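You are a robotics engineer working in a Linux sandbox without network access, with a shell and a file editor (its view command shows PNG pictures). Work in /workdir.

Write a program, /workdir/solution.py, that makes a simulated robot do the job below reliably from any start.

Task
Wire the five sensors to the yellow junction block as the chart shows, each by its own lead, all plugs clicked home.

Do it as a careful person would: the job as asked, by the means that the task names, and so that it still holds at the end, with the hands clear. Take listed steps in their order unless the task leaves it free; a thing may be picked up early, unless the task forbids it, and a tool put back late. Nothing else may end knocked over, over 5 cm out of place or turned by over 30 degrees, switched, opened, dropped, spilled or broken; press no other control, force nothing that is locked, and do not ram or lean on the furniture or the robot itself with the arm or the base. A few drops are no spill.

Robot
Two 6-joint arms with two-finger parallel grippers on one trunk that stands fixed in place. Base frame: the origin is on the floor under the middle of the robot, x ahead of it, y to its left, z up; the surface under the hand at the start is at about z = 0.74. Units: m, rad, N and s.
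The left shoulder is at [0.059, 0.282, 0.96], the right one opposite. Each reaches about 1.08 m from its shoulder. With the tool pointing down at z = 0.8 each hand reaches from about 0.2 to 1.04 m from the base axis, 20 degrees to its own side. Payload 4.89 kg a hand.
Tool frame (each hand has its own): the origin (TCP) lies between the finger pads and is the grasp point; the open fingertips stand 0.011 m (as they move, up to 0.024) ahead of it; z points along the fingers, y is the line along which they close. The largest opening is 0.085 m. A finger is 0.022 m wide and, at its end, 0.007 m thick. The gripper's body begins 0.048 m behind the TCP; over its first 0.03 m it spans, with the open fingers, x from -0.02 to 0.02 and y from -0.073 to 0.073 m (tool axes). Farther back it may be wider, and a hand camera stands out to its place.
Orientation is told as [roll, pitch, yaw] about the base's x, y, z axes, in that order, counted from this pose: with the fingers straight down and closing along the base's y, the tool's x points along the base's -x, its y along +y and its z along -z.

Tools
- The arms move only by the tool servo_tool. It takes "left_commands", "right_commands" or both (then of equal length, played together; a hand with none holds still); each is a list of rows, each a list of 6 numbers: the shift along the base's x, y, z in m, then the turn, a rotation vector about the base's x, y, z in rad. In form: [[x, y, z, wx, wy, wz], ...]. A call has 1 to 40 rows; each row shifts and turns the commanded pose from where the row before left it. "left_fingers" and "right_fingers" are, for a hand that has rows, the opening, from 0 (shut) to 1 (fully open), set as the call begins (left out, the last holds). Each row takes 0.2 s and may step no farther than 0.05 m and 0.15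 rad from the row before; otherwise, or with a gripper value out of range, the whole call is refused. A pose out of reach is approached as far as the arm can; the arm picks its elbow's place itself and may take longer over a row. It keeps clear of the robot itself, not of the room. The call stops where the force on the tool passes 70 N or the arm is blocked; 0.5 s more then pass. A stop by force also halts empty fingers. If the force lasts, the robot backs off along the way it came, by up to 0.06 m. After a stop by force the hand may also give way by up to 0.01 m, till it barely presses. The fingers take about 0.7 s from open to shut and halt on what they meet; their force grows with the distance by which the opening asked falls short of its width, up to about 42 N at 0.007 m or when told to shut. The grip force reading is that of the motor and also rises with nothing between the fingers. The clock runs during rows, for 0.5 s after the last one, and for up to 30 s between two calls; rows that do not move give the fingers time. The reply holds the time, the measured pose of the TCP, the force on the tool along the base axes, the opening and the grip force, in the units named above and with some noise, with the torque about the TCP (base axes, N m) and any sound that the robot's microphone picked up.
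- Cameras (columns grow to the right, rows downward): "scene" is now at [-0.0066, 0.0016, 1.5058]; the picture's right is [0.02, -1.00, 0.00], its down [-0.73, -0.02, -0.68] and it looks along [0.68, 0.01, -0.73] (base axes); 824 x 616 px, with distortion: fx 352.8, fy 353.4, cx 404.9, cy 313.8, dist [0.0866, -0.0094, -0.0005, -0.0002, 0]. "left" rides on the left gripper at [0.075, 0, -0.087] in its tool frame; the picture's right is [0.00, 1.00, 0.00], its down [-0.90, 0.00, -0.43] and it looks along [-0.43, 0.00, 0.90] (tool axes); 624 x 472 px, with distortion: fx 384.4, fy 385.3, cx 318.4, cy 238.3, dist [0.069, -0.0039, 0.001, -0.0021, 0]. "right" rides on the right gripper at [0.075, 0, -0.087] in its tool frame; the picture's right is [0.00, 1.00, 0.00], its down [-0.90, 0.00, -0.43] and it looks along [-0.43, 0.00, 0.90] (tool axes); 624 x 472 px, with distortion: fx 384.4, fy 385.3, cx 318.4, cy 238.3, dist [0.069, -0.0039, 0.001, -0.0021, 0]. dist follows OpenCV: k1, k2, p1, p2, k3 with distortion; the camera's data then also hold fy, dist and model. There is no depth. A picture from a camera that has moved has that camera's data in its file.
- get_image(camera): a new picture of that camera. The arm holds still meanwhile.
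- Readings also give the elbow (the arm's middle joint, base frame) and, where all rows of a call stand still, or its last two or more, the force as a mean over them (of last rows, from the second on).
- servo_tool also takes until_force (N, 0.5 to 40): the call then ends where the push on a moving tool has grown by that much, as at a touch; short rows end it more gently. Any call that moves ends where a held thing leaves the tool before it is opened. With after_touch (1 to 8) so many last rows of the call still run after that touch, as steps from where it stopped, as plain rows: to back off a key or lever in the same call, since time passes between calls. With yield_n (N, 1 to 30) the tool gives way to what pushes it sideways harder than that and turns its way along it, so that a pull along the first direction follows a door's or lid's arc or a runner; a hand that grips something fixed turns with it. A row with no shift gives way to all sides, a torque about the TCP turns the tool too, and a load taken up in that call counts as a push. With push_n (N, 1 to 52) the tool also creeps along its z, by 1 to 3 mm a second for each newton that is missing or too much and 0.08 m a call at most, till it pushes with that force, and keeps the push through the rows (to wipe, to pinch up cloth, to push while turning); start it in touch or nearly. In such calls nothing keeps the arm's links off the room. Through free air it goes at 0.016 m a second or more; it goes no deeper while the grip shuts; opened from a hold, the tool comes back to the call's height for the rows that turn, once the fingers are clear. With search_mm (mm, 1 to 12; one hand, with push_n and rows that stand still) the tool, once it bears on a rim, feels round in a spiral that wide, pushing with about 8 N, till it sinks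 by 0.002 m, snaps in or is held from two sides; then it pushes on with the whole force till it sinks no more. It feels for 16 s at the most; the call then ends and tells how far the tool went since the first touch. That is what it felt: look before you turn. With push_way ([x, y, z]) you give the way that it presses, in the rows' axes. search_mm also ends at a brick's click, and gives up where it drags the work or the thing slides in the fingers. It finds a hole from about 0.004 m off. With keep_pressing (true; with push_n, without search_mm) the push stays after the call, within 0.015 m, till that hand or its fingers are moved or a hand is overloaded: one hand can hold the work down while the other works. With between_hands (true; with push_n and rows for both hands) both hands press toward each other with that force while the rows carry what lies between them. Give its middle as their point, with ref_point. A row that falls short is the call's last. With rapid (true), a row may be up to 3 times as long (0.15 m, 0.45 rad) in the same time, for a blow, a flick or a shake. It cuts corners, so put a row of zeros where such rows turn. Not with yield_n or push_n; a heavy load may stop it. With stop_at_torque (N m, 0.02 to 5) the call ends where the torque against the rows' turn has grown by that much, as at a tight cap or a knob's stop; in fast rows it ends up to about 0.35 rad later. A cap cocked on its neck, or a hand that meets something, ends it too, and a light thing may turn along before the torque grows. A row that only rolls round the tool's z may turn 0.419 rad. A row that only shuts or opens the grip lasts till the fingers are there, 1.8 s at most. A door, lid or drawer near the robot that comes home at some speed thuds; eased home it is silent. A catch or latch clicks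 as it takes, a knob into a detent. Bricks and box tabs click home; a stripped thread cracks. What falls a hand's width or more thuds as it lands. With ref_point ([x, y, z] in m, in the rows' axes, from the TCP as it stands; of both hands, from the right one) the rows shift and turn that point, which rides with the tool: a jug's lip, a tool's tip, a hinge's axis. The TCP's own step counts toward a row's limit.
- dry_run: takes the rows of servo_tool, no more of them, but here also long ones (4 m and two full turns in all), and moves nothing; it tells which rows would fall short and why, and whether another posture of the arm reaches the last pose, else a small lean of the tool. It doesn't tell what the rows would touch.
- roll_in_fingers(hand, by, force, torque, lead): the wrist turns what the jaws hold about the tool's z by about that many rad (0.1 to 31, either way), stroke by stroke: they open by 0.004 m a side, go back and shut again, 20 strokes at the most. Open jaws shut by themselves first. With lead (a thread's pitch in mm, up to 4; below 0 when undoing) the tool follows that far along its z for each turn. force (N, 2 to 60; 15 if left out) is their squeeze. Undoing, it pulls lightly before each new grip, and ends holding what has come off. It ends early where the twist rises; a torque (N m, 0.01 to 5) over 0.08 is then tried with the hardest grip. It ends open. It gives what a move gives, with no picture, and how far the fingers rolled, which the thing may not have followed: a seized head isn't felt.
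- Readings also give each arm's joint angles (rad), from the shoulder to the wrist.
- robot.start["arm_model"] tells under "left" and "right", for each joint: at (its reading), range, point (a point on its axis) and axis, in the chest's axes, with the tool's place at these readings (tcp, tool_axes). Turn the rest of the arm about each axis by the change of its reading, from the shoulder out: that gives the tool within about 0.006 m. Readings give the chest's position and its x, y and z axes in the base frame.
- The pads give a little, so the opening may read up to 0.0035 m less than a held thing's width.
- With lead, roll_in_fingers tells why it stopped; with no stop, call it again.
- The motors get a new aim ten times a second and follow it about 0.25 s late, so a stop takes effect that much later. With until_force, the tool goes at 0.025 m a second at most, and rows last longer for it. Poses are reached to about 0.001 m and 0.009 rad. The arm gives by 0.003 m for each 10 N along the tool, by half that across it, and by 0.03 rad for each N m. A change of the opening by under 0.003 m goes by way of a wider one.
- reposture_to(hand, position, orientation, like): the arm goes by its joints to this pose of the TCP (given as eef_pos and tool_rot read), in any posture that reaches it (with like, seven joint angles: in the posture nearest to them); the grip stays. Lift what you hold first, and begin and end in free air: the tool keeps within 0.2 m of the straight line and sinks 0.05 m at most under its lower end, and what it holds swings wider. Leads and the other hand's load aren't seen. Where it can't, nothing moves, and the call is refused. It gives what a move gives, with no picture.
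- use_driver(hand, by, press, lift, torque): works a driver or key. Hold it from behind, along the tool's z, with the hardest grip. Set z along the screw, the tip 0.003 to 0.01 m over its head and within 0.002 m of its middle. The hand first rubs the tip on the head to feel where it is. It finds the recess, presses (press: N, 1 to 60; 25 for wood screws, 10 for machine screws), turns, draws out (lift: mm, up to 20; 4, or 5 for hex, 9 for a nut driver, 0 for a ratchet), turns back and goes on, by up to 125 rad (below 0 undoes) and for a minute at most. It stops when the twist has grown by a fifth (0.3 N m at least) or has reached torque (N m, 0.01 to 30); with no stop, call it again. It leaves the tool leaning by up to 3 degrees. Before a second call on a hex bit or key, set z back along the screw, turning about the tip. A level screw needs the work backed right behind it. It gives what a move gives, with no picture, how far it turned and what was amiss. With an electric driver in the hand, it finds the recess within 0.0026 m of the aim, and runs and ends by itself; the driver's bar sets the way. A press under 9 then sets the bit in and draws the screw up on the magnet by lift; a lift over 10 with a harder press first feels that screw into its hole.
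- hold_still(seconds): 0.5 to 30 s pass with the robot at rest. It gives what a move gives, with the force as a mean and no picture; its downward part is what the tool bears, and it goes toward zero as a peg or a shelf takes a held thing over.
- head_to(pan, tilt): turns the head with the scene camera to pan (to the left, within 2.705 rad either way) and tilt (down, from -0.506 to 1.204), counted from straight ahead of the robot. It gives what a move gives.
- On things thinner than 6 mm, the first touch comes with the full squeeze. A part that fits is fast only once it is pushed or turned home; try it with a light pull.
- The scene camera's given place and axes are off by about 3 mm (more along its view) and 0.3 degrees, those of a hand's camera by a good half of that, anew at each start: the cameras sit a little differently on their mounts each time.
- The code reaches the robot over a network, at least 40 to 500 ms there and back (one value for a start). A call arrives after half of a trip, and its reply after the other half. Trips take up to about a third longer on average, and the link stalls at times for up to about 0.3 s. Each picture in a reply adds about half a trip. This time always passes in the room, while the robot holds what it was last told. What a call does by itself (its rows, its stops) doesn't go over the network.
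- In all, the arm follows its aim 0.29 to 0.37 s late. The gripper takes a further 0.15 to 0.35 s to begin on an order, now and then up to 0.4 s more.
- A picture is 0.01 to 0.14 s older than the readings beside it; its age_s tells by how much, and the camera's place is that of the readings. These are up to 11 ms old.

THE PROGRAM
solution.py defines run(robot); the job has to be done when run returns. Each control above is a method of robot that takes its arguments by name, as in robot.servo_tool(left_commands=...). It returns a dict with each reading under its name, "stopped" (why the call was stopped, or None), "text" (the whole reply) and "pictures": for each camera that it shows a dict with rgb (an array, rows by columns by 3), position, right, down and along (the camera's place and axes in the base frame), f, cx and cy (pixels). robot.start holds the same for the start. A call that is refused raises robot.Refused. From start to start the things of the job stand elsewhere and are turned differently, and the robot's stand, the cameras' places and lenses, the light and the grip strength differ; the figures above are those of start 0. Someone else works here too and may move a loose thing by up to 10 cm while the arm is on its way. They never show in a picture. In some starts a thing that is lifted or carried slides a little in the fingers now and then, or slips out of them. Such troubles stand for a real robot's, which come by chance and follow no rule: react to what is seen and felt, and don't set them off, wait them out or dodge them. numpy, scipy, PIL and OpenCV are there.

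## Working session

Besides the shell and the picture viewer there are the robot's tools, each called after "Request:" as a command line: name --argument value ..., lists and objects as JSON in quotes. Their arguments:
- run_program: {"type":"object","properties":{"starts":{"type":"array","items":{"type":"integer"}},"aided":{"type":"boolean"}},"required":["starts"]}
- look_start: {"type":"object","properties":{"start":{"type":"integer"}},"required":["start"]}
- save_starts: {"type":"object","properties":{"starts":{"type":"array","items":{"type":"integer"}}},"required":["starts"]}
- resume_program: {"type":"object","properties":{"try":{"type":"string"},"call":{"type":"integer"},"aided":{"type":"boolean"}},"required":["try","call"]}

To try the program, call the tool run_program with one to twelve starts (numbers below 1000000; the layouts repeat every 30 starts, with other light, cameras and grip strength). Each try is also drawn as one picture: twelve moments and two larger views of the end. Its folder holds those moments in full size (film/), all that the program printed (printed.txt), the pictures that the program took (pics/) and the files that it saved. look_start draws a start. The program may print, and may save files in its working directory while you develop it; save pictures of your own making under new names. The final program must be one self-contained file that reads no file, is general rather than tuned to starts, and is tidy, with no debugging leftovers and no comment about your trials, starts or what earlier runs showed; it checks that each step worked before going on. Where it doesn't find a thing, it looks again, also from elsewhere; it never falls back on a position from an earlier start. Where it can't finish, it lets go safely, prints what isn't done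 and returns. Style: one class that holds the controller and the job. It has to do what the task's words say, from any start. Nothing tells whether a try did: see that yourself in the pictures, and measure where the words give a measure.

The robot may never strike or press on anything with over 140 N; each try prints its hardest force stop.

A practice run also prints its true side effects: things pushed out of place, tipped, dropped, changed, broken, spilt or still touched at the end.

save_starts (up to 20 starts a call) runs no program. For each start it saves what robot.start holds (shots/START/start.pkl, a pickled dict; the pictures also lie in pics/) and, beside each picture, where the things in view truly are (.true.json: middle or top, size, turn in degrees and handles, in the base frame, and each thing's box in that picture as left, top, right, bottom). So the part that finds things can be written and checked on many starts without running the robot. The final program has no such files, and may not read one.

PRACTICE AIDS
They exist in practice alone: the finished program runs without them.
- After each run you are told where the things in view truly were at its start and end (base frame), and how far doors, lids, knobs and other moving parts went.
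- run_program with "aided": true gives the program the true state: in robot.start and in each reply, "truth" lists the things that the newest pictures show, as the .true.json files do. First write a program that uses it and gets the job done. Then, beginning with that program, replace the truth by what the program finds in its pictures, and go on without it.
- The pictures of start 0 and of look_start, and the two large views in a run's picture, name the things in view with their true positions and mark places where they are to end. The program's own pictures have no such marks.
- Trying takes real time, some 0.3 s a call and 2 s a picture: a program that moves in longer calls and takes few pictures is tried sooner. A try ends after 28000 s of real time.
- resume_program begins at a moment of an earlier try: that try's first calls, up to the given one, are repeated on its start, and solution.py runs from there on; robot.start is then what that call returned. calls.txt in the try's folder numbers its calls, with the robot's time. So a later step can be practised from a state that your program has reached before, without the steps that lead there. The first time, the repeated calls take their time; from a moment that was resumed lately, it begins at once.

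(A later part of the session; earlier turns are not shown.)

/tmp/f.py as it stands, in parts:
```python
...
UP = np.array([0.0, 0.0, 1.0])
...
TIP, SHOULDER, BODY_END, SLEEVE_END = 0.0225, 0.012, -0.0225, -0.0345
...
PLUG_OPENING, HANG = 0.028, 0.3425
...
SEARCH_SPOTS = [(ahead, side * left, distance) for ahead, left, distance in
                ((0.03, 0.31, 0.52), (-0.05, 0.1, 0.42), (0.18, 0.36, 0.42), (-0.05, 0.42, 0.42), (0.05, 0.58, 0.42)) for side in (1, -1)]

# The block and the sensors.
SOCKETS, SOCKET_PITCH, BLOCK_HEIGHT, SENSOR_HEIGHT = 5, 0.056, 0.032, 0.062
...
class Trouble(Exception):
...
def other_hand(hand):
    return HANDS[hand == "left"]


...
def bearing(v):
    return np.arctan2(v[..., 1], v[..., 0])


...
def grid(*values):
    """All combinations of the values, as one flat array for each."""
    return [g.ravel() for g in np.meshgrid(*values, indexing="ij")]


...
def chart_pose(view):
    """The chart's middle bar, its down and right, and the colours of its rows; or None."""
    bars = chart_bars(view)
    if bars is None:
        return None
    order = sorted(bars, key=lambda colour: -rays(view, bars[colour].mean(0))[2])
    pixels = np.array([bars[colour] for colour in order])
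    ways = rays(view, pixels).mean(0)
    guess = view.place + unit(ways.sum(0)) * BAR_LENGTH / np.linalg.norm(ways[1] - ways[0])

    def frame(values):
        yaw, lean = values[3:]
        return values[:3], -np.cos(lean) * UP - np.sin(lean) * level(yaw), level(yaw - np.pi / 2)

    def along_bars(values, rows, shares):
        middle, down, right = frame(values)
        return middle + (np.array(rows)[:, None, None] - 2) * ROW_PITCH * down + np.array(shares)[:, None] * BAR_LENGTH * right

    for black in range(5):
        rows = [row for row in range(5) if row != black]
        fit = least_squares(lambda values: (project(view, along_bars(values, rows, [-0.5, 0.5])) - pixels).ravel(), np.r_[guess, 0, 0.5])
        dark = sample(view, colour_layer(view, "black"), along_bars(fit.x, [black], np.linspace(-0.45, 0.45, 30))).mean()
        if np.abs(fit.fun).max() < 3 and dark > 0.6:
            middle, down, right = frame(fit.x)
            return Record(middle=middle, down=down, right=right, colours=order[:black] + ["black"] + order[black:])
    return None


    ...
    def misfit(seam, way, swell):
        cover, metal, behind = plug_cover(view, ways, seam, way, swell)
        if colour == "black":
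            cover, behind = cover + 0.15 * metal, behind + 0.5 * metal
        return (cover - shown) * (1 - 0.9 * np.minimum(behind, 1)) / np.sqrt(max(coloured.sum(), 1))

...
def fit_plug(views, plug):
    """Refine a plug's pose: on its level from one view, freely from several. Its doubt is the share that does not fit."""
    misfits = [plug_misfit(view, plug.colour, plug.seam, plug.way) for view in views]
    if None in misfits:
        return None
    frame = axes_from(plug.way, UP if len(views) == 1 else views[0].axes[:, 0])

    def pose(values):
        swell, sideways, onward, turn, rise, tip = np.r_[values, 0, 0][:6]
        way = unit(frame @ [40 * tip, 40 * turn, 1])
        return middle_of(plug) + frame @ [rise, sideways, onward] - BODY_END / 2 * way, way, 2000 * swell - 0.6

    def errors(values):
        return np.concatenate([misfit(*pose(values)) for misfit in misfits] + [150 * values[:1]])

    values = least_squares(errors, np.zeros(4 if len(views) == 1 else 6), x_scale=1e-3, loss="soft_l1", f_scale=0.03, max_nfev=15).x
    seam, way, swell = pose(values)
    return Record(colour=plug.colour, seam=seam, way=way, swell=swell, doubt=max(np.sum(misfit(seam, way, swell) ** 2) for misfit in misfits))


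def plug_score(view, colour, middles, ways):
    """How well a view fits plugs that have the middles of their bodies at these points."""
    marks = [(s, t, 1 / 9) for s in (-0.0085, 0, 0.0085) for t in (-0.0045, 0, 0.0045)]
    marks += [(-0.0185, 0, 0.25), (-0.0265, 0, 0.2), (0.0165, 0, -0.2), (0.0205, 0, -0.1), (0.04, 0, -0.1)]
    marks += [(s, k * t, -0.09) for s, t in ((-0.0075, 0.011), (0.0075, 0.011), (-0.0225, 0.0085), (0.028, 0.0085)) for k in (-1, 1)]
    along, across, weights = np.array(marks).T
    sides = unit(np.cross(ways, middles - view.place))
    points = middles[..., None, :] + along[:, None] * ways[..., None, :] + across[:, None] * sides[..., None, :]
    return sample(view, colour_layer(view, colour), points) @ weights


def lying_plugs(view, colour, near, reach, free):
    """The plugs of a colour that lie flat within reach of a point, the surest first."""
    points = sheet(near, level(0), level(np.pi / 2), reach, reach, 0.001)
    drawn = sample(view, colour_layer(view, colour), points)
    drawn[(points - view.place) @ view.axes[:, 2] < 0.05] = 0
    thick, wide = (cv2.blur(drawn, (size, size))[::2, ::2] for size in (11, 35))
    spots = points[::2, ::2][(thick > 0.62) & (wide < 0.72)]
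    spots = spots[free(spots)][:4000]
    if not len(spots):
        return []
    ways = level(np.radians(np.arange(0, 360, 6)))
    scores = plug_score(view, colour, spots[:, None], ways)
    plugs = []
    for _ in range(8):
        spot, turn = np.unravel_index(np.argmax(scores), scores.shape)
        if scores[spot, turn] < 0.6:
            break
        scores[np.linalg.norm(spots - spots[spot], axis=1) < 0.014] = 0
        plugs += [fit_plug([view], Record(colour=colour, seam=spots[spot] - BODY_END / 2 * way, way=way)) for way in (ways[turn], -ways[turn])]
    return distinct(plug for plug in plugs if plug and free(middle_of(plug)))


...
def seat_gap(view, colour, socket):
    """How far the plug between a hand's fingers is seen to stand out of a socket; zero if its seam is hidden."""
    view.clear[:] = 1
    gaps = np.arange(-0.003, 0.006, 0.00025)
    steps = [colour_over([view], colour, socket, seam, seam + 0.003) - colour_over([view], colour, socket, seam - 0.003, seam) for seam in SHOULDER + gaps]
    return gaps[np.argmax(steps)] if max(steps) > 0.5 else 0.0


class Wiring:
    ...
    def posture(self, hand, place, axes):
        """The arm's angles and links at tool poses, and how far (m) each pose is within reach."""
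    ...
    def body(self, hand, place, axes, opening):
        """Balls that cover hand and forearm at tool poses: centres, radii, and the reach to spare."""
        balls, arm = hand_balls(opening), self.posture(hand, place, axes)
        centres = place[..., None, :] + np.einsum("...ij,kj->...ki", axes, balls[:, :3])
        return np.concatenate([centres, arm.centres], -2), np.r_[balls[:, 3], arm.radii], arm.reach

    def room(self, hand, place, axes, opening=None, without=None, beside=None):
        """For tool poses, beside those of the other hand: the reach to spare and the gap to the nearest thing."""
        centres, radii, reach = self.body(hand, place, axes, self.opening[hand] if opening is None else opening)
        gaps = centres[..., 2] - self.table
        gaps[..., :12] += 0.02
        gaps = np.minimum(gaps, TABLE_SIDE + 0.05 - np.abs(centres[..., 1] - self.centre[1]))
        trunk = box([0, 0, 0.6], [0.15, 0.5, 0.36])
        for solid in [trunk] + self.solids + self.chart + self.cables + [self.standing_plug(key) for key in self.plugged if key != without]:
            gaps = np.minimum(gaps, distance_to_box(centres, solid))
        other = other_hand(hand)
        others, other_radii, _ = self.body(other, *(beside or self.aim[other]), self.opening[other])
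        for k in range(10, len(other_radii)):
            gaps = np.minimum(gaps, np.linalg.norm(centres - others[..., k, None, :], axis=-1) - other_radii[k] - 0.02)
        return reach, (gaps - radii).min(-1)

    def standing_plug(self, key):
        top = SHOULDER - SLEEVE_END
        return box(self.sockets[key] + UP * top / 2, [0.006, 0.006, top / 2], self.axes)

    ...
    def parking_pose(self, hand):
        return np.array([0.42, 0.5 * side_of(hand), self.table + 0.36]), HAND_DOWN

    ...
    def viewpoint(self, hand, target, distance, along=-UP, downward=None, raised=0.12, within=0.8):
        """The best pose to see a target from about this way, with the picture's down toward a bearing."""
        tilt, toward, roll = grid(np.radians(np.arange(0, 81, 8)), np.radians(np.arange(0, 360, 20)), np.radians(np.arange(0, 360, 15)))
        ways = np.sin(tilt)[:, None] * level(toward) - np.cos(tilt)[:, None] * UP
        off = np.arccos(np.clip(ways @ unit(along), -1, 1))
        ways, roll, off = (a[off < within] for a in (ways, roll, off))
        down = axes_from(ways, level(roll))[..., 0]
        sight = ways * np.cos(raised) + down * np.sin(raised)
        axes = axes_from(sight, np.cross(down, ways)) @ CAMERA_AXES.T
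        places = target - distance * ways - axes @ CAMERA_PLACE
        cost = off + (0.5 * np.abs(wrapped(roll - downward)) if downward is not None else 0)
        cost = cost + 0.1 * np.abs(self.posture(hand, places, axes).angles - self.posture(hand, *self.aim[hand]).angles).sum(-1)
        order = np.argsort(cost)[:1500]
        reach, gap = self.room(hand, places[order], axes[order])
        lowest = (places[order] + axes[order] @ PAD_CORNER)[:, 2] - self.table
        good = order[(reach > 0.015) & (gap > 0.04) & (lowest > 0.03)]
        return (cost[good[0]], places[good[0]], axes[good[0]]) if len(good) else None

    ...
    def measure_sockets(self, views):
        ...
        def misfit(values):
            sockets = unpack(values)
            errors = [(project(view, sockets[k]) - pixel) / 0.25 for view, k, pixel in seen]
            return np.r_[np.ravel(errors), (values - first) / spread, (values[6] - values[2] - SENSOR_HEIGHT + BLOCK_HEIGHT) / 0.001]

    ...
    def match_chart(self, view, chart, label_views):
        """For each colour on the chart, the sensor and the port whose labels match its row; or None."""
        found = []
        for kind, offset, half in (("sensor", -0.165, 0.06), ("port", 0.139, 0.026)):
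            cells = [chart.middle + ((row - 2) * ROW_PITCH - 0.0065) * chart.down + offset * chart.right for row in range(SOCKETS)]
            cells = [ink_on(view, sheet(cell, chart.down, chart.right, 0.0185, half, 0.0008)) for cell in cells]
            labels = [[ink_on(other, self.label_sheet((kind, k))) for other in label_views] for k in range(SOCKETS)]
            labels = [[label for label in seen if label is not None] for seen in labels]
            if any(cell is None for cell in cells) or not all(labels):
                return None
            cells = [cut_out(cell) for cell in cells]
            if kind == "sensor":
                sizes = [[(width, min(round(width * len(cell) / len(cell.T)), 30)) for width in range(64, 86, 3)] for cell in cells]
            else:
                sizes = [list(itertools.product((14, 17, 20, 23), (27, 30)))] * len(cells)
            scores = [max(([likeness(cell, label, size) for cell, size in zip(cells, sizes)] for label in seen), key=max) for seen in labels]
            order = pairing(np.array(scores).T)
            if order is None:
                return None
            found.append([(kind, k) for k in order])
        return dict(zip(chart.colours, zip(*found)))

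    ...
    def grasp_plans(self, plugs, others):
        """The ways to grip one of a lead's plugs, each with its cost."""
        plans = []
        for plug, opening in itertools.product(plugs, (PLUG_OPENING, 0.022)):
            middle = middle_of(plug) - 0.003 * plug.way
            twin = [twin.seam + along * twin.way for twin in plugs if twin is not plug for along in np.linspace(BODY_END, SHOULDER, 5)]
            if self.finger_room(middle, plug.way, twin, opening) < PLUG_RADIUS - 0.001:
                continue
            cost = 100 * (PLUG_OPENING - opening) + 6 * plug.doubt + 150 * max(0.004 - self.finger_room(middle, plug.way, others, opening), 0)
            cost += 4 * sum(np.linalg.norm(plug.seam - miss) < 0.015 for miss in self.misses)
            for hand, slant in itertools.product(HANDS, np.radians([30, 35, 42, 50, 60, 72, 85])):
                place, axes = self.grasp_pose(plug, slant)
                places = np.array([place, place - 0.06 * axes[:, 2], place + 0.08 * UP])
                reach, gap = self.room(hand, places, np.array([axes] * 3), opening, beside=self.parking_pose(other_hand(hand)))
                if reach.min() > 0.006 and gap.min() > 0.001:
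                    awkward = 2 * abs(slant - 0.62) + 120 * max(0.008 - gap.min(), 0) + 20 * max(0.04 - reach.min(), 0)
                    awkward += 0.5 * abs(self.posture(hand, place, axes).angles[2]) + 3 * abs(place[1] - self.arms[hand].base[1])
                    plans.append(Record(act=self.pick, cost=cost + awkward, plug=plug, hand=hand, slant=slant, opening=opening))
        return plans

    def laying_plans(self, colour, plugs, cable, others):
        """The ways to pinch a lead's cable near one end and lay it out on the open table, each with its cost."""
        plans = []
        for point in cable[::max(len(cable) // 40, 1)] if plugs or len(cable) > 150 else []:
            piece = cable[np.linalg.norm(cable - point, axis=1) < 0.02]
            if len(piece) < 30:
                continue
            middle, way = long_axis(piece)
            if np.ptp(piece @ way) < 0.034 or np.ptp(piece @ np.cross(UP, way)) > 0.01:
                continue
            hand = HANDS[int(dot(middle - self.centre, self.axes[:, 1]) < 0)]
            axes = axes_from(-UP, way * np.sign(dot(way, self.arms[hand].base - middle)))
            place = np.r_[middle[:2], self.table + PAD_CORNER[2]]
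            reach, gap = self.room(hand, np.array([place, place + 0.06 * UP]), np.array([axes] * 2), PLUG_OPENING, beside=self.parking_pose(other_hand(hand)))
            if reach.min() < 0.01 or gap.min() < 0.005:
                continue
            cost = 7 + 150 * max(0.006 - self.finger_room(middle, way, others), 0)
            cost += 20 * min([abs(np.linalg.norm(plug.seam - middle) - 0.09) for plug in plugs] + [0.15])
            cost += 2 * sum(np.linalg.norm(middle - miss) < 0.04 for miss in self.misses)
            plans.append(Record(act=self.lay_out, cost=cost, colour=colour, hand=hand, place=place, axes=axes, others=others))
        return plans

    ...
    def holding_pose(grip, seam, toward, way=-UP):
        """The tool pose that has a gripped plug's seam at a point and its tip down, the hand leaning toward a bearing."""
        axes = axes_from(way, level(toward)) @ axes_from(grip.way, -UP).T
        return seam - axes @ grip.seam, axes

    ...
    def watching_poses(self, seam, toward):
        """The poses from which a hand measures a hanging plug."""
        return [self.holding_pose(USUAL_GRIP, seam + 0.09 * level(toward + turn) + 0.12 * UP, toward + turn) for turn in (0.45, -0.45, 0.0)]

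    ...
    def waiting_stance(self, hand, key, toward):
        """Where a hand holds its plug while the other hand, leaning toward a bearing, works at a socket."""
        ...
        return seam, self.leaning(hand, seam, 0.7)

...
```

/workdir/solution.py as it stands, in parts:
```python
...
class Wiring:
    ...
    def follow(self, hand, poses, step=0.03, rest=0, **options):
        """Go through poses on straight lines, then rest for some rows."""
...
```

```bash
cd /workdir && sed -n 1210,1611p /tmp/f.py; cat dev/final.py dev/sub.py
```

```text
    def watching_poses(self, seam, toward):
        """The poses from which a hand measures a hanging plug."""
        return [self.holding_pose(USUAL_GRIP, seam + 0.09 * level(toward + turn) + 0.12 * UP, toward + turn) for turn in (0.45, -0.45, 0.0)]

    def meeting(self, keeper):
        """Stances over the open table for a hand that lets a lead hang, and for the other hand at the lead's lower plug."""
        taker, sides = other_hand(keeper), np.arange(0.12, 0.45, 0.04)
        ahead, left, high, own, theirs = grid(np.arange(-0.08, 0.13, 0.04), np.r_[sides, -sides], (0.11, 0.15), *[np.arange(-0.3, 1.3, 0.3)] * 2)
        low = self.centre + np.c_[ahead, left, high] @ self.axes.T
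        stances = {keeper: (low + HANG * UP + 0.02 * level(self.leaning(keeper, low, own)), self.leaning(keeper, low, own)),
                   taker: (low, self.leaning(taker, low, theirs))}
        above = self.holding_pose(self.held[keeper], *stances[keeper])
        below = self.watching_poses(*stances[taker]) + [self.holding_pose(grip, *stances[taker]) for grip in (USUAL_GRIP, self.held.get(taker, GRIPS[-1]))]
        reach = np.min([self.posture(keeper, *above).reach] + [self.posture(taker, *pose).reach for pose in below], 0)
        cost = 3 * np.linalg.norm((low - self.aim[keeper][0])[:, :2], axis=1) + 0.5 * np.abs(theirs - 0.5) + 3 * high
        cost += 0.7 * np.abs(own - (0.5, 1.2, -0.3)[self.setbacks % 3])
        cost += 10 * np.maximum(0.24 - np.abs(left), 0) + 8 * np.maximum(-ahead, 0) + 30 * np.maximum(0.06 - reach, 0) + 100 * (reach < 0.015)
        for place, axes in below[:3]:
            sight = low - place - axes @ CAMERA_PLACE
            backdrop = low - sight * ((high - 0.03) / sight[:, 2])[:, None]
            gaps = np.min([distance_to_box(backdrop, solid) for solid in self.solids + self.chart], 0)
            cost += (15 if self.held[keeper].colour == "black" else 3) * np.maximum(0.09 - gaps, 0)
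        best = np.argsort(cost)[:400]
        above, below = tuple(part[best] for part in above), [tuple(part[best] for part in pose) for pose in below]
        gap = np.min([self.room(taker, *pose, opening=0.06, beside=above)[1] for pose in below], 0)
        cost = cost[best] + 40 * np.maximum(0.05 - gap, 0)
        return {hand: tuple(part[best[cost.argmin()]] for part in stance) for hand, stance in stances.items()}

    def let_hang(self, keeper):
        """Lift a lead by one plug till the other hangs free; give the stance for the hand that is to take it."""
        self.make_way_for(keeper)
        stances, grip = self.meeting(keeper), self.held[keeper]
        (top, toward), here = stances[keeper], self.stance(keeper)[0]
        for share in (0.0, 0.3, 0.6, 1.0):
            pose = self.holding_pose(grip, np.r_[(here + share * (top - here))[:2], max(here[2], self.table + 0.27)], toward)
            if self.posture(keeper, *pose).reach > 0.03:
                break
        self.travel(keeper, *pose, step=0.015, rest=0)
        self.check_grips()
        aside = (self.stance(keeper)[0] - top) * [1, 1, 0]
        course = [top + 0.6 * aside - 0.06 * UP]
        if self.setbacks or abs(dot(here - self.centre, self.axes[:, 1])) < 0.14:
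            over_cables = [top + share * aside + 0.12 * UP for share in (1, 0)]
            course = [seam for seam in over_cables if self.posture(keeper, *self.holding_pose(grip, seam, toward)).reach > 0.01] or course
        for seam in course:
            self.carry({keeper: (seam, toward)}, step=0.012)
        self.carry({keeper: (top, toward)}, step=0.008)
        return stances[other_hand(keeper)]

    def watch_hanging(self, hand, seam, toward):
        """Measure the plug that hangs near a point from three sides, over and over till it has stopped swinging."""
        colour = self.held[other_hand(hand)].colour
        self.cables = [box(seam + 0.14 * UP, [0.025, 0.025, 0.17])]
        self.opening[hand] = 0.06
        views, seams = [], []
        for pose in self.watching_poses(seam, toward) * 3:
            self.travel(hand, *pose, rest=6 if views else 30)
            self.check_grips()
            views = views[-2:] + [self.picture(hand)]
            plug = hanging_plug(views, colour, seam) if len(views) == 3 else None
            seams = seams[-2:] + [plug.seam] if plug and plug.doubt < 0.3 else []
            steady = len(seams) == 3 and np.ptp(seams, axis=0).max() < 0.0012
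            if steady or (plug and plug.doubt < (0.12 if colour == "black" else 0.08)):
                return plug
        raise Trouble(f"the hanging {colour} plug is not seen clearly")

    def take_hanging(self, hand, seam, toward):
        """Grip the plug that hangs near a point, from a side where the hand is clear of its cable, and set it upright."""
        plug = self.watch_hanging(hand, seam, toward)
        self.cables = [box(plug.seam + (SLEEVE_END - 0.006) * plug.way + 0.15 * UP, [0.003, 0.003, 0.15])]
        self.opening[hand] = 0.042
        bearings, choices = toward + np.arange(-1.6, 1.61, 0.1), []
        for rank, grip in enumerate(GRIPS):
            places, axes = self.holding_pose(grip, plug.seam, bearings, plug.way)
            away = axes_from(axes[..., 1], level(bearings) + 0.5 * UP)[..., 0]
            reach, gap = np.min([self.room(hand, places + back * away, axes) for back in (0, 0.03, 0.06, 0.09)], 0)
            reach = np.minimum(reach, self.posture(hand, *self.holding_pose(grip, plug.seam, bearings)).reach)
            cost = 0.6 * rank + 0.5 * np.abs(bearings - toward) + 300 * np.maximum(0.007 - gap, 0) + 60 * np.maximum(0.03 - reach, 0)
            choices += [(cost[k], bearings[k], places[k], axes[k], away[k]) for k in np.flatnonzero((reach > 0.005) & (gap > 0))]
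        if not choices:
            raise Trouble(f"the hanging {plug.colour} plug is out of reach")
        _, chosen, place, axes, away = min(choices, key=lambda choice: choice[0])
        self.travel(hand, place + 0.09 * away, axes, rest=0)
        self.cables = []
        self.follow(hand, [(place, axes)], step=0.01, rest=2)
        self.settle(hand, place, axes, 0.0008)
        self.check_grips()
        self.grip(hand, plug)
        self.follow(hand, [self.holding_pose(self.held[hand], plug.seam + 0.03 * UP, chosen)], step=0.01)

    def give_up(self, giver):
        """With both plugs held, let one hang from the other and open the fingers round it."""
        keeper = other_hand(giver)
        self.bring_abreast()
        stances = self.meeting(keeper)
        low, toward = stances[giver]
        self.bring_abreast(low)
        self.carry({keeper: stances[keeper], giver: (low + 0.012 * UP, toward)})
        del self.held[giver]
        self.set_fingers(giver, FULL_OPENING)
        self.draw_off(giver, level(toward), 0.1)
        return stances[giver]

    def put_down(self):
        """Stand the held plugs on the table before the block, and let go of them."""
        seams = {hand: self.local(-0.1, 0.1 * side_of(hand), 0.22) for hand in self.held}
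        self.carry({hand: (self.stance(hand)[0] + 0.05 * UP, self.stance(hand)[1]) for hand in seams})
        self.carry({hand: (seam, self.leaning(hand, seam, 0.7)) for hand, seam in seams.items()})
        for hand in seams:
            self.shift(hand, (TIP - 0.22) * UP, step=0.01, until_force=4)
            self.let_go(hand)

    # ---------------------------------------------------------------- plugging in

    def leaning_at(self, hand, grip, key):
        """The best bearing for a hand with this grip at a socket, or None if it has no room there.

        It leans outward at a sensor and forward at a port, which keeps its camera out of the cables.
        """
        spread = np.radians(np.arange(-75, 113, 7.5))
        toward, beside = self.leaning(hand, self.sockets[key], spread), self.parking_pose(other_hand(hand))
        reach, gap = self.room(hand, *self.holding_pose(grip, self.sockets[key] + SHOULDER * UP, toward), PLUG_OPENING, key, beside)
        reach = np.minimum(reach, self.posture(hand, *self.holding_pose(grip, self.sockets[key] + 0.15 * UP, toward)).reach)
        wanted = bearing(-self.axes[:, 0]) - side_of(hand) * (1.5 if key[0] == "sensor" else 0.6)
        cost = np.abs(wrapped(toward - wanted)) + 60 * np.maximum(0.014 - gap, 0) + 20 * np.maximum(0.03 - reach, 0)
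        cost[(reach < 0.008) | (gap < 0.002)] = np.inf
        return toward[cost.argmin()] if np.isfinite(cost.min()) else None

    def depth_in(self, hand, key):
        """How deep the tip of a hand's plug is under a socket's face."""
        place, axes = self.pose(hand)
        return self.sockets[key][2] - (place + axes @ self.held[hand].seam)[2] + TIP

    def unload(self, hand):
        """Give way till the tool bears hardly any force."""
        for _ in range(3):
            force = self.force(hand)
            if np.linalg.norm(force) < 2:
                return
            self.send({hand: [np.r_[np.clip(0.00022 * force, -0.006, 0.006), 0, 0, 0], np.zeros(6)]})

    def sweep(self, hand, key):
        """Feel for a socket's face beside the hole, and stroke outward with the plug's tip to push cables off it."""
        grip, over = self.held[hand], self.aim[hand]
        turn = bearing(self.axes[:, 0]) + 2.1 * self.attempts[key]
        self.shift(hand, 0.01 * level(turn) - 0.009 * UP, step=0.004, until_force=4)
        self.shift(hand, -0.012 * UP, step=0.001, until_force=3)
        depth = self.depth_in(hand, key)
        if abs(depth - 0.001) > 0.0035:
            self.shift(hand, 0.012 * UP, step=0.004)
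            self.follow(hand, [over], step=0.004)
            if depth > 0:
                grip.sound = False
                raise Trouble(f"the {grip.colour} plug has shifted in the fingers")
            return
        middle = np.r_[over[0][:2], self.pose(hand)[0][2] + 0.0015]
        self.shift(hand, 0.0015 * UP)
        for way in level(turn + np.pi * np.array([3, 2, 4, 1, 5, 0]) / 3):
            places = middle + np.arange(0.015, min(0.03 + 0.012 * self.attempts[key], 0.07), 0.003)[:, None] * way
            reach, gap = self.room(hand, places, np.array([over[1]] * len(places)))
            last = np.r_[(reach[1:] < 0.005) | (gap[1:] < 0.002), True].argmax()
            self.follow(hand, [(middle, over[1]), (places[last], over[1])], until_force=6)
            self.follow(hand, [(middle, over[1])], step=0.012)

    def press(self, hand):
        """Push a plug down till it stops; tell whether it clicked."""
        self.shift(hand, -0.022 * UP, step=0.001, until_force=22)
        return self.heard("snap")

    def push_home(self, hand, key):
        """Push a plug that touches its socket in, feeling round for the hole if need be; tell whether it clicked."""
        grip, clicked = self.held[hand], self.heard("snap")
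        if self.depth_in(hand, key) > 0.003:
            clicked |= self.press(hand)
        if not clicked and self.depth_in(hand, key) < 0.006:
            tip = self.aim[hand][1] @ (grip.seam + TIP * grip.way)
            self.send({hand: [np.zeros(6)] * 5}, push_n=25, search_mm=7, push_way=[0, 0, -1], ref_point=tip.tolist())
            clicked = self.heard("snap")
            if np.linalg.norm((self.stance(hand)[0] - self.sockets[key])[:2]) < 0.01:
                self.unload(hand)
                clicked |= self.press(hand)
        return clicked

    def sits_home(self, hand, key):
        """Try a plug with a light pull, push it right down again, and look whether it is down: a cable may lie under it."""
        if self.shift(hand, 0.008 * UP, step=0.0007, until_force=4) or self.heard("pop"):
            return False
        self.shift(hand, -0.012 * UP, step=0.001, until_force=12)
        self.unload(hand)
        view = self.picture(hand)
        gap = seat_gap(view, self.held[hand].colour, self.sockets[key])
        return gap < 0.0014 + 0.0002 * self.attempts[key]

    def leave_seated(self, hand, key, clicked):
        """Let go of a plug that has clicked and sits home; draw any other one out again."""
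        grip, pops = self.held[hand], self.pops
        self.unload(hand)
        shifted = not -0.007 < self.depth_in(hand, key) < 0.014
        if not (clicked and self.sits_home(hand, key)):
            self.attempts[key] += 1
            grip.sound = not shifted and self.attempts[key] % 3 > 0
            self.shift(hand, 0.03 * UP, step=0.003)
            self.pops = pops
            raise Trouble(f"the {grip.colour} plug did not click home")
        self.plugged[key], self.attempts[key] = grip.colour, 0
        self.let_go(hand)

    def plug_in(self, hand, key, toward):
        """Bring a hand's plug over a socket, push it home and let go."""
        grip, over = self.held[hand], self.sockets[key] + (TIP + 0.016) * UP
        self.inspected = False
        self.carry({hand: (over, toward)}, step=0.012, rest=2)
        self.settle(hand, *self.holding_pose(grip, over, toward))
        if self.attempts[key]:
            self.sweep(hand, key)
        if self.depth_in(hand, key) < -0.008:
            self.shift(hand, -0.012 * UP, step=0.004, until_force=6)
        self.shift(hand, -0.015 * UP, step=0.001, until_force=6)
        self.check_grips()
        self.leave_seated(hand, key, self.depth_in(hand, key) > -0.007 and self.push_home(hand, key))

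    def grip_standing(self, hand, key):
        """Grip the plug that should stand in a socket; if the fingers find none there, note the socket as empty."""
        toward = self.leaning_at(hand, USUAL_GRIP, key)
        if toward is None:
            raise Trouble(f"the {hand} hand has no room at a {key[0]}")
        plug = Record(colour=self.plugged[key], seam=self.sockets[key] + SHOULDER * UP, way=-UP)
        place, axes = self.holding_pose(USUAL_GRIP, plug.seam, toward)
        if other_hand(hand) in self.held:
            self.carry({other_hand(hand): self.waiting_stance(other_hand(hand), key, toward)})
        else:
            self.make_way_for(hand)
        self.opening[hand] = PLUG_OPENING
        self.travel(hand, place - 0.12 * axes[:, 2], axes)
        self.follow(hand, [(place, axes)], step=0.006, rest=2, until_force=8)
        self.settle(hand, place, axes, 0.0008)
        self.set_fingers(hand, 0.0, rows=6)
        if self.reading[hand + "_width"] < 0.01:
            del self.plugged[key]
            self.doubted = {}
        self.grip(hand, plug)

    def unplug(self, hand, key):
        """Grip a plug that stands in a socket, and pull it out."""
        self.grip_standing(hand, key)
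        (seam, toward), pops = self.stance(hand), self.pops
        self.shift(hand, 0.03 * UP, step=0.002, until_force=25)
        self.pops = pops
        if self.depth_in(hand, key) > 0 or not self.holding(hand):
            self.unload(hand)
            self.let_go(hand)
            self.doubted[key] = 1.0
            raise Trouble(f"the {self.plugged[key]} plug does not come out")
        del self.plugged[key]
        self.carry({hand: (seam + 0.1 * UP, toward)})

    def try_seat(self, hand, key, looks_home):
        """Push a plug that may have come loose home. A click shows that it was the loose one; without a click it has to look home."""
        self.grip_standing(hand, key)
        del self.plugged[key]
        clicked = self.press(hand)
        if clicked:
            self.doubted, self.inspected = {}, False
        self.leave_seated(hand, key, clicked or looks_home)

    # ---------------------------------------------------------------- the job

    def waiting_stance(self, hand, key, toward):
        """Where a hand holds its plug while the other hand, leaning toward a bearing, works at a socket."""
        aside = np.clip(side_of(hand) * wrapped(bearing(-self.axes[:, 0]) - toward) + 1.9, 0.45, 1.3)
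        seam = np.r_[self.sockets[key][:2], self.table + 0.21] + 0.22 * level(bearing(-self.axes[:, 0]) - side_of(hand) * aside)
        return seam, self.leaning(hand, seam, 0.7)

    def outer_hand(self, key, partner):
        """The hand on a socket's side of its row; for the middle one, that on the side with fewer cables."""
        taken = sum(k - SOCKETS // 2 for kind, k in self.plugged if kind == key[0])
        return HANDS[5 * (key[1] - SOCKETS // 2) - 0.5 * (partner[1] - SOCKETS // 2) - taken > 0]

    def connect_first(self, sensor, port):
        """With both plugs of a lead held, plug the one for the sensor in; a bad grip is first made anew."""
        hand = self.outer_hand(sensor, port)
        other = other_hand(hand)
        bearings = {hand: self.leaning_at(hand, self.held[hand], sensor), other: self.leaning_at(other, self.held[other], port)}
        for giver, toward in bearings.items():
            if not self.held[giver].sound or toward is None:
                return self.take_hanging(giver, *self.give_up(giver))
        if np.linalg.norm(self.stance(hand)[0] - self.sockets[sensor]) > 0.1:
            self.bring_abreast()
            self.carry({hand: (self.sockets[sensor] + 0.16 * UP, bearings[hand]), other: self.waiting_stance(other, sensor, bearings[hand])}, step=0.025)
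        self.plug_in(hand, sensor, bearings[hand])

    def connect_second(self, hand, key, tied):
        """Plug the held plug of a lead in, whose other plug stands in a socket."""
        toward = self.leaning_at(hand, self.held[hand], key)
        if toward is None or not self.held[hand].sound:
            return self.unplug(other_hand(hand), tied)
        self.make_way_for(hand)
        if np.linalg.norm(self.stance(hand)[0] - self.sockets[key]) > 0.1:
            seam = self.sockets[tied] + 0.25 * unit((self.sockets[key] - self.sockets[tied]) * [1, 1, 0]) + 0.21 * UP
            self.carry({hand: (seam, toward)})
            self.carry({hand: (self.sockets[key] + 0.17 * UP, toward)})
        self.plug_in(hand, key, toward)

    def inspect(self):
        """Look at the plugs that should be home. Doubt those that are not seen, and after a pop all, each by how well it shows."""
        self.cables = [box(self.local(0.07, 0, 0.095), [0.12, 0.16, 0.095], self.axes)]
        views = []
        for hand, aside in (("left", -0.8), ("left", -0.2), ("right", 0.7)):
            along = level(bearing(self.axes[:, 0]) + aside)
            with contextlib.suppress(Trouble):
                views.append(self.look_at(self.local(0.055, 0, 0.06), 0.32, hand, along=1.3 * along - UP, downward=bearing(-along), within=0.4 + 0.2 * self.setbacks))
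        if not views:
            raise Trouble("the plugs are out of sight")
        self.cables = []
        body, seam = ({key: colour_over(views, colour, self.sockets[key], *heights) for key, colour in self.plugged.items()}
                      for heights in ((0.02, 0.034), (0.014, 0.017)))
        self.doubted = {key: min(body[key], seam[key]) if self.pops else 1.0 for key in self.plugged if self.pops or body[key] < 0.3}
        self.pops, self.inspected = 0, True

    def unconnected(self):
        """The leads of which a plug is not yet in its socket."""
        return [colour for colour in LEADS if sum(plugged == colour for plugged in self.plugged.values()) < 2]

    def finished(self):
        return self.inspected and not (self.unconnected() or self.doubted or self.pops)

    def continue_lead(self, colour):
        """Do the next thing for a lead that has been begun, going by what the hands hold and what is plugged in."""
        free, tied = sorted(self.wiring[colour], key=lambda key: key in self.plugged)
        if len(self.held) == 2:
            self.connect_first(*self.wiring[colour])
        elif not self.held:
            self.unplug(self.outer_hand(tied, free), tied)
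        elif tied in self.plugged:
            self.connect_second(next(iter(self.held)), free, tied)
        else:
            keeper = next(iter(self.held))
            self.take_hanging(other_hand(keeper), *self.let_hang(keeper))

    def next_step(self):
        loose = self.unconnected()
        begun = [grip.colour for grip in self.held.values()] + [colour for colour in loose if colour in self.plugged.values()]
        self.doubted = {key: shown for key, shown in self.doubted.items() if key in self.plugged}
        if not self.wiring:
            self.survey()
        elif begun:
            self.continue_lead(begun[0])
        elif self.doubted:
            key = min(self.doubted, key=self.doubted.get)
            self.try_seat(self.outer_hand(key, key), key, self.doubted.pop(key) > 0.1)
        elif self.pops or not loose:
            self.inspect()
        else:
            self.fetch_lead(loose)

    def recover(self):
        """After a step that failed: note what has slipped out, and draw empty hands back."""
        self.cables = []
        for hand in HANDS:
            if hand in self.held and not self.holding(hand):
                del self.held[hand]
            if hand not in self.held and self.aim[hand][0][2] < self.table + 0.3:
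                self.opening[hand] = max(self.opening[hand], PLUG_OPENING)
                self.draw_clear(hand)

    def withdraw(self):
        """Leave both hands empty and clear of everything."""
        with contextlib.suppress(Trouble):
            if self.setbacks:
                self.recover()
            if self.held:
                self.put_down()
        for hand in HANDS:
            with contextlib.suppress(Trouble):
                if hand in self.held:
                    self.let_go(hand)
                self.park(hand)

    def do_job(self):
        failures = 0
        while not self.finished() and failures < 40 and self.setbacks < 14:
            try:
                if self.setbacks:
                    self.recover()
                self.next_step()
                self.setbacks = 0
            except (Trouble, ValueError, cv2.error) as trouble:
                print(f"Setback: {trouble}.")
                failures += 1
                self.setbacks += 1
        self.withdraw()
        if self.unconnected():
            print(f"Not done: these leads are not connected: {', '.join(self.unconnected())}.")
        elif not self.finished():
            print("Not done: the last check that all plugs are still home.")
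        else:
            print("Done: all five leads are connected.")


def run(robot):
    Wiring(robot).do_job()
import glob,re,sys
parts=[]
for f in sorted(glob.glob('/workdir/src/*.py')):
    lines=[l for l in open(f).read().split('\n') if not re.match(r'\s*(log|note_\w+)\(',l)]
    parts.append('\n'.join(lines).strip('\n'))
out=parts[0]
for p in parts[1:]:
    out+=('\n\n' if p.startswith('    ') else '\n\n\n')+p
open(sys.argv[1] if len(sys.argv)>1 else '/workdir/solution.py','w').write(out+'\n')
def sub(p, a, b):
    p='/workdir/'+p; s=open(p).read()
    assert s.count(a)==1, (p,a,s.count(a))
    open(p,'w').write(s.replace(a,b))
```

```bash
cd /workdir && cp /tmp/f.py /tmp/f_before.py && cat > /tmp/wrap.py <<'EOF'
import glob
def sub(a,b):
    hits=[f for f in glob.glob('/workdir/src/*.py') if a in open(f).read()]
    assert len(hits)==1,(a,hits)
    s=open(hits[0]).read(); assert s.count(a)==1,a
    open(hits[0],'w').write(s.replace(a,b))
sub("""                ((0.03, 0.31, 0.52), (-0.05, 0.1, 0.42), (0.18, 0.36, 0.42), (-0.05, 0.42, 0.42), (0.05, 0.58, 0.42)) for side in (1, -1)]""",
"""                ((0.03, 0.31, 0.52), (-0.05, 0.1, 0.42), (0.18, 0.36, 0.42), (-0.05, 0.42, 0.42), (0.05, 0.58, 0.42))
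                for side in (1, -1)]""")
sub("""- pixels).ravel(), np.r_[guess, 0, 0.5])""","""- pixels).ravel(),
                            np.r_[guess, 0, 0.5])""")
sub("""    return Record(colour=plug.colour, seam=seam, way=way, swell=swell, doubt=max(np.sum(misfit(seam, way, swell) ** 2) for misfit in misfits))""",
"""    return Record(colour=plug.colour, seam=seam, way=way, swell=swell,
                  doubt=max(np.sum(misfit(seam, way, swell) ** 2) for misfit in misfits))""")
sub("""    marks += [(s, k * t, -0.09) for s, t in ((-0.0075, 0.011), (0.0075, 0.011), (-0.0225, 0.0085), (0.028, 0.0085)) for k in (-1, 1)]""",
"""    marks += [(s, k * t, -0.09) for s, t in ((-0.0075, 0.011), (0.0075, 0.011), (-0.0225, 0.0085), (0.028, 0.0085))
              for k in (-1, 1)]""")
sub("""BODY_END / 2 * way, way=way)) for way in (ways[turn], -ways[turn])]""","""BODY_END / 2 * way, way=way))
                  for way in (ways[turn], -ways[turn])]""")
sub("""seam - 0.003, seam) for seam in SHOULDER + gaps]""","""seam - 0.003, seam)
             for seam in SHOULDER + gaps]""")
sub("""        for solid in [trunk] + self.solids + self.chart + self.cables + [self.standing_plug(key) for key in self.plugged if key != without]:""",
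"""        plugs = [self.standing_plug(key) for key in self.plugged if key != without]
        for solid in [trunk] + self.solids + self.chart + self.cables + plugs:""")
sub("""        tilt, toward, roll = grid(np.radians(np.arange(0, 81, 8)), np.radians(np.arange(0, 360, 20)), np.radians(np.arange(0, 360, 15)))""",
"""        tilt, toward, roll = np.radians(grid(np.arange(0, 81, 8), np.arange(0, 360, 20), np.arange(0, 360, 15)))""")
sub("""            return np.r_[np.ravel(errors), (values - first) / spread, (values[6] - values[2] - SENSOR_HEIGHT + BLOCK_HEIGHT) / 0.001]""",
"""            rise = values[6] - values[2] - SENSOR_HEIGHT + BLOCK_HEIGHT
            return np.r_[np.ravel(errors), (values - first) / spread, rise / 0.001]""")
sub("""for label in seen), key=max) for seen in labels]""","""for label in seen), key=max)
                      for seen in labels]""")
sub("""for twin in plugs if twin is not plug for along in np.linspace(BODY_END, SHOULDER, 5)]""","""for twin in plugs if twin is not plug
                    for along in np.linspace(BODY_END, SHOULDER, 5)]""")
sub("""            cost = 100 * (PLUG_OPENING - opening) + 6 * plug.doubt + 150 * max(""","""            cost = 100 * (PLUG_OPENING - opening) + 6 * plug.doubt
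            cost += 150 * max(""")
sub("""np.array([axes] * 2), PLUG_OPENING, beside=self.parking_pose(other_hand(hand)))""","""np.array([axes] * 2), PLUG_OPENING,
                                   beside=self.parking_pose(other_hand(hand)))""")
sub("""0.12 * UP, toward + turn) for turn in (0.45, -0.45, 0.0)]""","""0.12 * UP, toward + turn)
                for turn in (0.45, -0.45, 0.0)]""")
sub("""        taker, sides = other_hand(keeper), np.arange(0.12, 0.45, 0.04)
        ahead, left, high, own, theirs = grid(np.arange(-0.08, 0.13, 0.04), np.r_[sides, -sides], (0.11, 0.15), *[np.arange(-0.3, 1.3, 0.3)] * 2)""",
"""        taker, sides, spreads = other_hand(keeper), np.arange(0.12, 0.45, 0.04), np.arange(-0.3, 1.3, 0.3)
        ahead, left, high, own, theirs = grid(np.arange(-0.08, 0.13, 0.04), np.r_[sides, -sides], (0.11, 0.15), spreads, spreads)""")
sub("""        below = self.watching_poses(*stances[taker]) + [self.holding_pose(""","""        below = self.watching_poses(*stances[taker])
        below += [self.holding_pose(""")
sub("""8 * np.maximum(-ahead, 0) + 30 * np.maximum(0.06 - reach, 0)""","""8 * np.maximum(-ahead, 0)
        cost += 30 * np.maximum(0.06 - reach, 0)""")
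sub("""            course = [seam for seam in over_cables if self.posture(keeper, *self.holding_pose(grip, seam, toward)).reach > 0.01] or course""",
"""            in_reach = [seam for seam in over_cables if self.posture(keeper, *self.holding_pose(grip, seam, toward)).reach > 0.01]
            course = in_reach or course""")
sub("""0.5 * np.abs(bearings - toward) + 300 * np.maximum""","""0.5 * np.abs(bearings - toward)
            cost += 300 * np.maximum""")
sub('''"""Push a plug that may have come loose home. A click shows that it was the loose one; without a click it has to look home."""''',
'''"""Push a plug that may have come loose home. A click shows that it was the loose one; else it has to look home."""''')
sub("""bearings[hand]), other: self.waiting_stance(other, sensor, bearings[hand])}, step=0.025)""","""bearings[hand]),
                        other: self.waiting_stance(other, sensor, bearings[hand])}, step=0.025)""")
sub("""along=1.3 * along - UP, downward=bearing(-along), within""","""along=1.3 * along - UP,
                                          downward=bearing(-along), within""")
sub("""if self.pops else 1.0 for key in self.plugged if self.pops or body[key] < 0.3}""","""if self.pops else 1.0
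                        for key in self.plugged if self.pops or body[key] < 0.3}""")
EOF
python /tmp/wrap.py && grep -n -A3 "done = self.follow" src/*.py; grep -n -B1 -A3 "gap = seat_gap" src/*.py
```

```text
src/60_grasp.py:167:        done = self.follow(hand, [(places[last], axes)], step=0.015, until_force=4)
src/60_grasp.py-168-        log("  back", None if done else "tug", np.linalg.norm(self.aim[hand][0] - place), far[last], self.force(hand), self.reading[hand + "_wrist_torque"])
src/60_grasp.py-169-        return done
src/60_grasp.py-170-
src/70_insert.py-84-        view = self.picture(hand)
src/70_insert.py:85:        gap = seat_gap(view, self.held[hand].colour, self.sockets[key])
src/70_insert.py-86-        note_gap(self, hand, key, view, gap)
src/70_insert.py-87-        return gap < 0.0014 + 0.0002 * self.attempts[key]
src/70_insert.py-88-
```

```bash
cd /workdir && python - <<'EOF'
import re
p='src/60_grasp.py'; s=open(p).read()
a=s.index("        done = self.follow(hand, [(places[last], axes)], step=0.015, until_force=4)")
b=s.index("        return done\n")+len("        return done\n")
s=s[:a]+"        return self.follow(hand, [(places[last], axes)], step=0.015, until_force=4)\n"+s[b:]
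open(p,'w').write(s)
EOF
python dev/final.py && python dev/lint.py solution.py; awk 'length>132 {print FNR": "$0}' solution.py; python -m py_compile solution.py && diff /tmp/f_before.py solution.py | grep -c '^[<>]'; grep -n -i -E "truth|open\(|imwrite|\.save|log\(|note_" solution.py; cp -r src old/src_H6; cp solution.py old/final_1.py; diff /tmp/f_before.py solution.py
```

```text
never used __init__
never used run
71
46c46,47
<                 ((0.03, 0.31, 0.52), (-0.05, 0.1, 0.42), (0.18, 0.36, 0.42), (-0.05, 0.42, 0.42), (0.05, 0.58, 0.42)) for side in (1, -1)]
---
>                 ((0.03, 0.31, 0.52), (-0.05, 0.1, 0.42), (0.18, 0.36, 0.42), (-0.05, 0.42, 0.42), (0.05, 0.58, 0.42))
>                 for side in (1, -1)]
305c306,307
<         fit = least_squares(lambda values: (project(view, along_bars(values, rows, [-0.5, 0.5])) - pixels).ravel(), np.r_[guess, 0, 0.5])
---
>         fit = least_squares(lambda values: (project(view, along_bars(values, rows, [-0.5, 0.5])) - pixels).ravel(),
>                             np.r_[guess, 0, 0.5])
416c418,419
<     return Record(colour=plug.colour, seam=seam, way=way, swell=swell, doubt=max(np.sum(misfit(seam, way, swell) ** 2) for misfit in misfits))
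---
>     return Record(colour=plug.colour, seam=seam, way=way, swell=swell,
>                   doubt=max(np.sum(misfit(seam, way, swell) ** 2) for misfit in misfits))
423c426,427
<     marks += [(s, k * t, -0.09) for s, t in ((-0.0075, 0.011), (0.0075, 0.011), (-0.0225, 0.0085), (0.028, 0.0085)) for k in (-1, 1)]
---
>     marks += [(s, k * t, -0.09) for s, t in ((-0.0075, 0.011), (0.0075, 0.011), (-0.0225, 0.0085), (0.028, 0.0085))
>               for k in (-1, 1)]
448c452,453
<         plugs += [fit_plug([view], Record(colour=colour, seam=spots[spot] - BODY_END / 2 * way, way=way)) for way in (ways[turn], -ways[turn])]
---
>         plugs += [fit_plug([view], Record(colour=colour, seam=spots[spot] - BODY_END / 2 * way, way=way))
>                   for way in (ways[turn], -ways[turn])]
521c526,527
<     steps = [colour_over([view], colour, socket, seam, seam + 0.003) - colour_over([view], colour, socket, seam - 0.003, seam) for seam in SHOULDER + gaps]
---
>     steps = [colour_over([view], colour, socket, seam, seam + 0.003) - colour_over([view], colour, socket, seam - 0.003, seam)
>              for seam in SHOULDER + gaps]
614c620,621
<         for solid in [trunk] + self.solids + self.chart + self.cables + [self.standing_plug(key) for key in self.plugged if key != without]:
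---
>         plugs = [self.standing_plug(key) for key in self.plugged if key != without]
>         for solid in [trunk] + self.solids + self.chart + self.cables + plugs:
773c780
<         tilt, toward, roll = grid(np.radians(np.arange(0, 81, 8)), np.radians(np.arange(0, 360, 20)), np.radians(np.arange(0, 360, 15)))
---
>         tilt, toward, roll = np.radians(grid(np.arange(0, 81, 8), np.arange(0, 360, 20), np.arange(0, 360, 15)))
845c852,853
<             return np.r_[np.ravel(errors), (values - first) / spread, (values[6] - values[2] - SENSOR_HEIGHT + BLOCK_HEIGHT) / 0.001]
---
>             rise = values[6] - values[2] - SENSOR_HEIGHT + BLOCK_HEIGHT
>             return np.r_[np.ravel(errors), (values - first) / spread, rise / 0.001]
887c895,896
<             scores = [max(([likeness(cell, label, size) for cell, size in zip(cells, sizes)] for label in seen), key=max) for seen in labels]
---
>             scores = [max(([likeness(cell, label, size) for cell, size in zip(cells, sizes)] for label in seen), key=max)
>                       for seen in labels]
1010c1019,1020
<             twin = [twin.seam + along * twin.way for twin in plugs if twin is not plug for along in np.linspace(BODY_END, SHOULDER, 5)]
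---
>             twin = [twin.seam + along * twin.way for twin in plugs if twin is not plug
>                     for along in np.linspace(BODY_END, SHOULDER, 5)]
1013c1023,1024
<             cost = 100 * (PLUG_OPENING - opening) + 6 * plug.doubt + 150 * max(0.004 - self.finger_room(middle, plug.way, others, opening), 0)
---
>             cost = 100 * (PLUG_OPENING - opening) + 6 * plug.doubt
>             cost += 150 * max(0.004 - self.finger_room(middle, plug.way, others, opening), 0)
1038c1049,1050
<             reach, gap = self.room(hand, np.array([place, place + 0.06 * UP]), np.array([axes] * 2), PLUG_OPENING, beside=self.parking_pose(other_hand(hand)))
---
>             reach, gap = self.room(hand, np.array([place, place + 0.06 * UP]), np.array([axes] * 2), PLUG_OPENING,
>                                    beside=self.parking_pose(other_hand(hand)))
1146,1147c1158
<         done = self.follow(hand, [(places[last], axes)], step=0.015, until_force=4)
<         return done
---
>         return self.follow(hand, [(places[last], axes)], step=0.015, until_force=4)
1213c1224,1225
<         return [self.holding_pose(USUAL_GRIP, seam + 0.09 * level(toward + turn) + 0.12 * UP, toward + turn) for turn in (0.45, -0.45, 0.0)]
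---
>         return [self.holding_pose(USUAL_GRIP, seam + 0.09 * level(toward + turn) + 0.12 * UP, toward + turn)
>                 for turn in (0.45, -0.45, 0.0)]
1217,1218c1229,1230
<         taker, sides = other_hand(keeper), np.arange(0.12, 0.45, 0.04)
<         ahead, left, high, own, theirs = grid(np.arange(-0.08, 0.13, 0.04), np.r_[sides, -sides], (0.11, 0.15), *[np.arange(-0.3, 1.3, 0.3)] * 2)
---
>         taker, sides, spreads = other_hand(keeper), np.arange(0.12, 0.45, 0.04), np.arange(-0.3, 1.3, 0.3)
>         ahead, left, high, own, theirs = grid(np.arange(-0.08, 0.13, 0.04), np.r_[sides, -sides], (0.11, 0.15), spreads, spreads)
1223c1235,1236
<         below = self.watching_poses(*stances[taker]) + [self.holding_pose(grip, *stances[taker]) for grip in (USUAL_GRIP, self.held.get(taker, GRIPS[-1]))]
---
>         below = self.watching_poses(*stances[taker])
>         below += [self.holding_pose(grip, *stances[taker]) for grip in (USUAL_GRIP, self.held.get(taker, GRIPS[-1]))]
1227c1240,1241
<         cost += 10 * np.maximum(0.24 - np.abs(left), 0) + 8 * np.maximum(-ahead, 0) + 30 * np.maximum(0.06 - reach, 0) + 100 * (reach < 0.015)
---
>         cost += 10 * np.maximum(0.24 - np.abs(left), 0) + 8 * np.maximum(-ahead, 0)
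>         cost += 30 * np.maximum(0.06 - reach, 0) + 100 * (reach < 0.015)
1254c1268,1269
<             course = [seam for seam in over_cables if self.posture(keeper, *self.holding_pose(grip, seam, toward)).reach > 0.01] or course
---
>             in_reach = [seam for seam in over_cables if self.posture(keeper, *self.holding_pose(grip, seam, toward)).reach > 0.01]
>             course = in_reach or course
1288c1303,1304
<             cost = 0.6 * rank + 0.5 * np.abs(bearings - toward) + 300 * np.maximum(0.007 - gap, 0) + 60 * np.maximum(0.03 - reach, 0)
---
>             cost = 0.6 * rank + 0.5 * np.abs(bearings - toward)
>             cost += 300 * np.maximum(0.007 - gap, 0) + 60 * np.maximum(0.03 - reach, 0)
1468c1484
<         """Push a plug that may have come loose home. A click shows that it was the loose one; without a click it has to look home."""
---
>         """Push a plug that may have come loose home. A click shows that it was the loose one; else it has to look home."""
1499c1515,1516
<             self.carry({hand: (self.sockets[sensor] + 0.16 * UP, bearings[hand]), other: self.waiting_stance(other, sensor, bearings[hand])}, step=0.025)
---
>             self.carry({hand: (self.sockets[sensor] + 0.16 * UP, bearings[hand]),
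>                         other: self.waiting_stance(other, sensor, bearings[hand])}, step=0.025)
1521c1538,1539
<                 views.append(self.look_at(self.local(0.055, 0, 0.06), 0.32, hand, along=1.3 * along - UP, downward=bearing(-along), within=0.4 + 0.2 * self.setbacks))
---
>                 views.append(self.look_at(self.local(0.055, 0, 0.06), 0.32, hand, along=1.3 * along - UP,
>                                           downward=bearing(-along), within=0.4 + 0.2 * self.setbacks))
1527c1545,1546
<         self.doubted = {key: min(body[key], seam[key]) if self.pops else 1.0 for key in self.plugged if self.pops or body[key] < 0.3}
---
>         self.doubted = {key: min(body[key], seam[key]) if self.pops else 1.0
>                         for key in self.plugged if self.pops or body[key] < 0.3}
```

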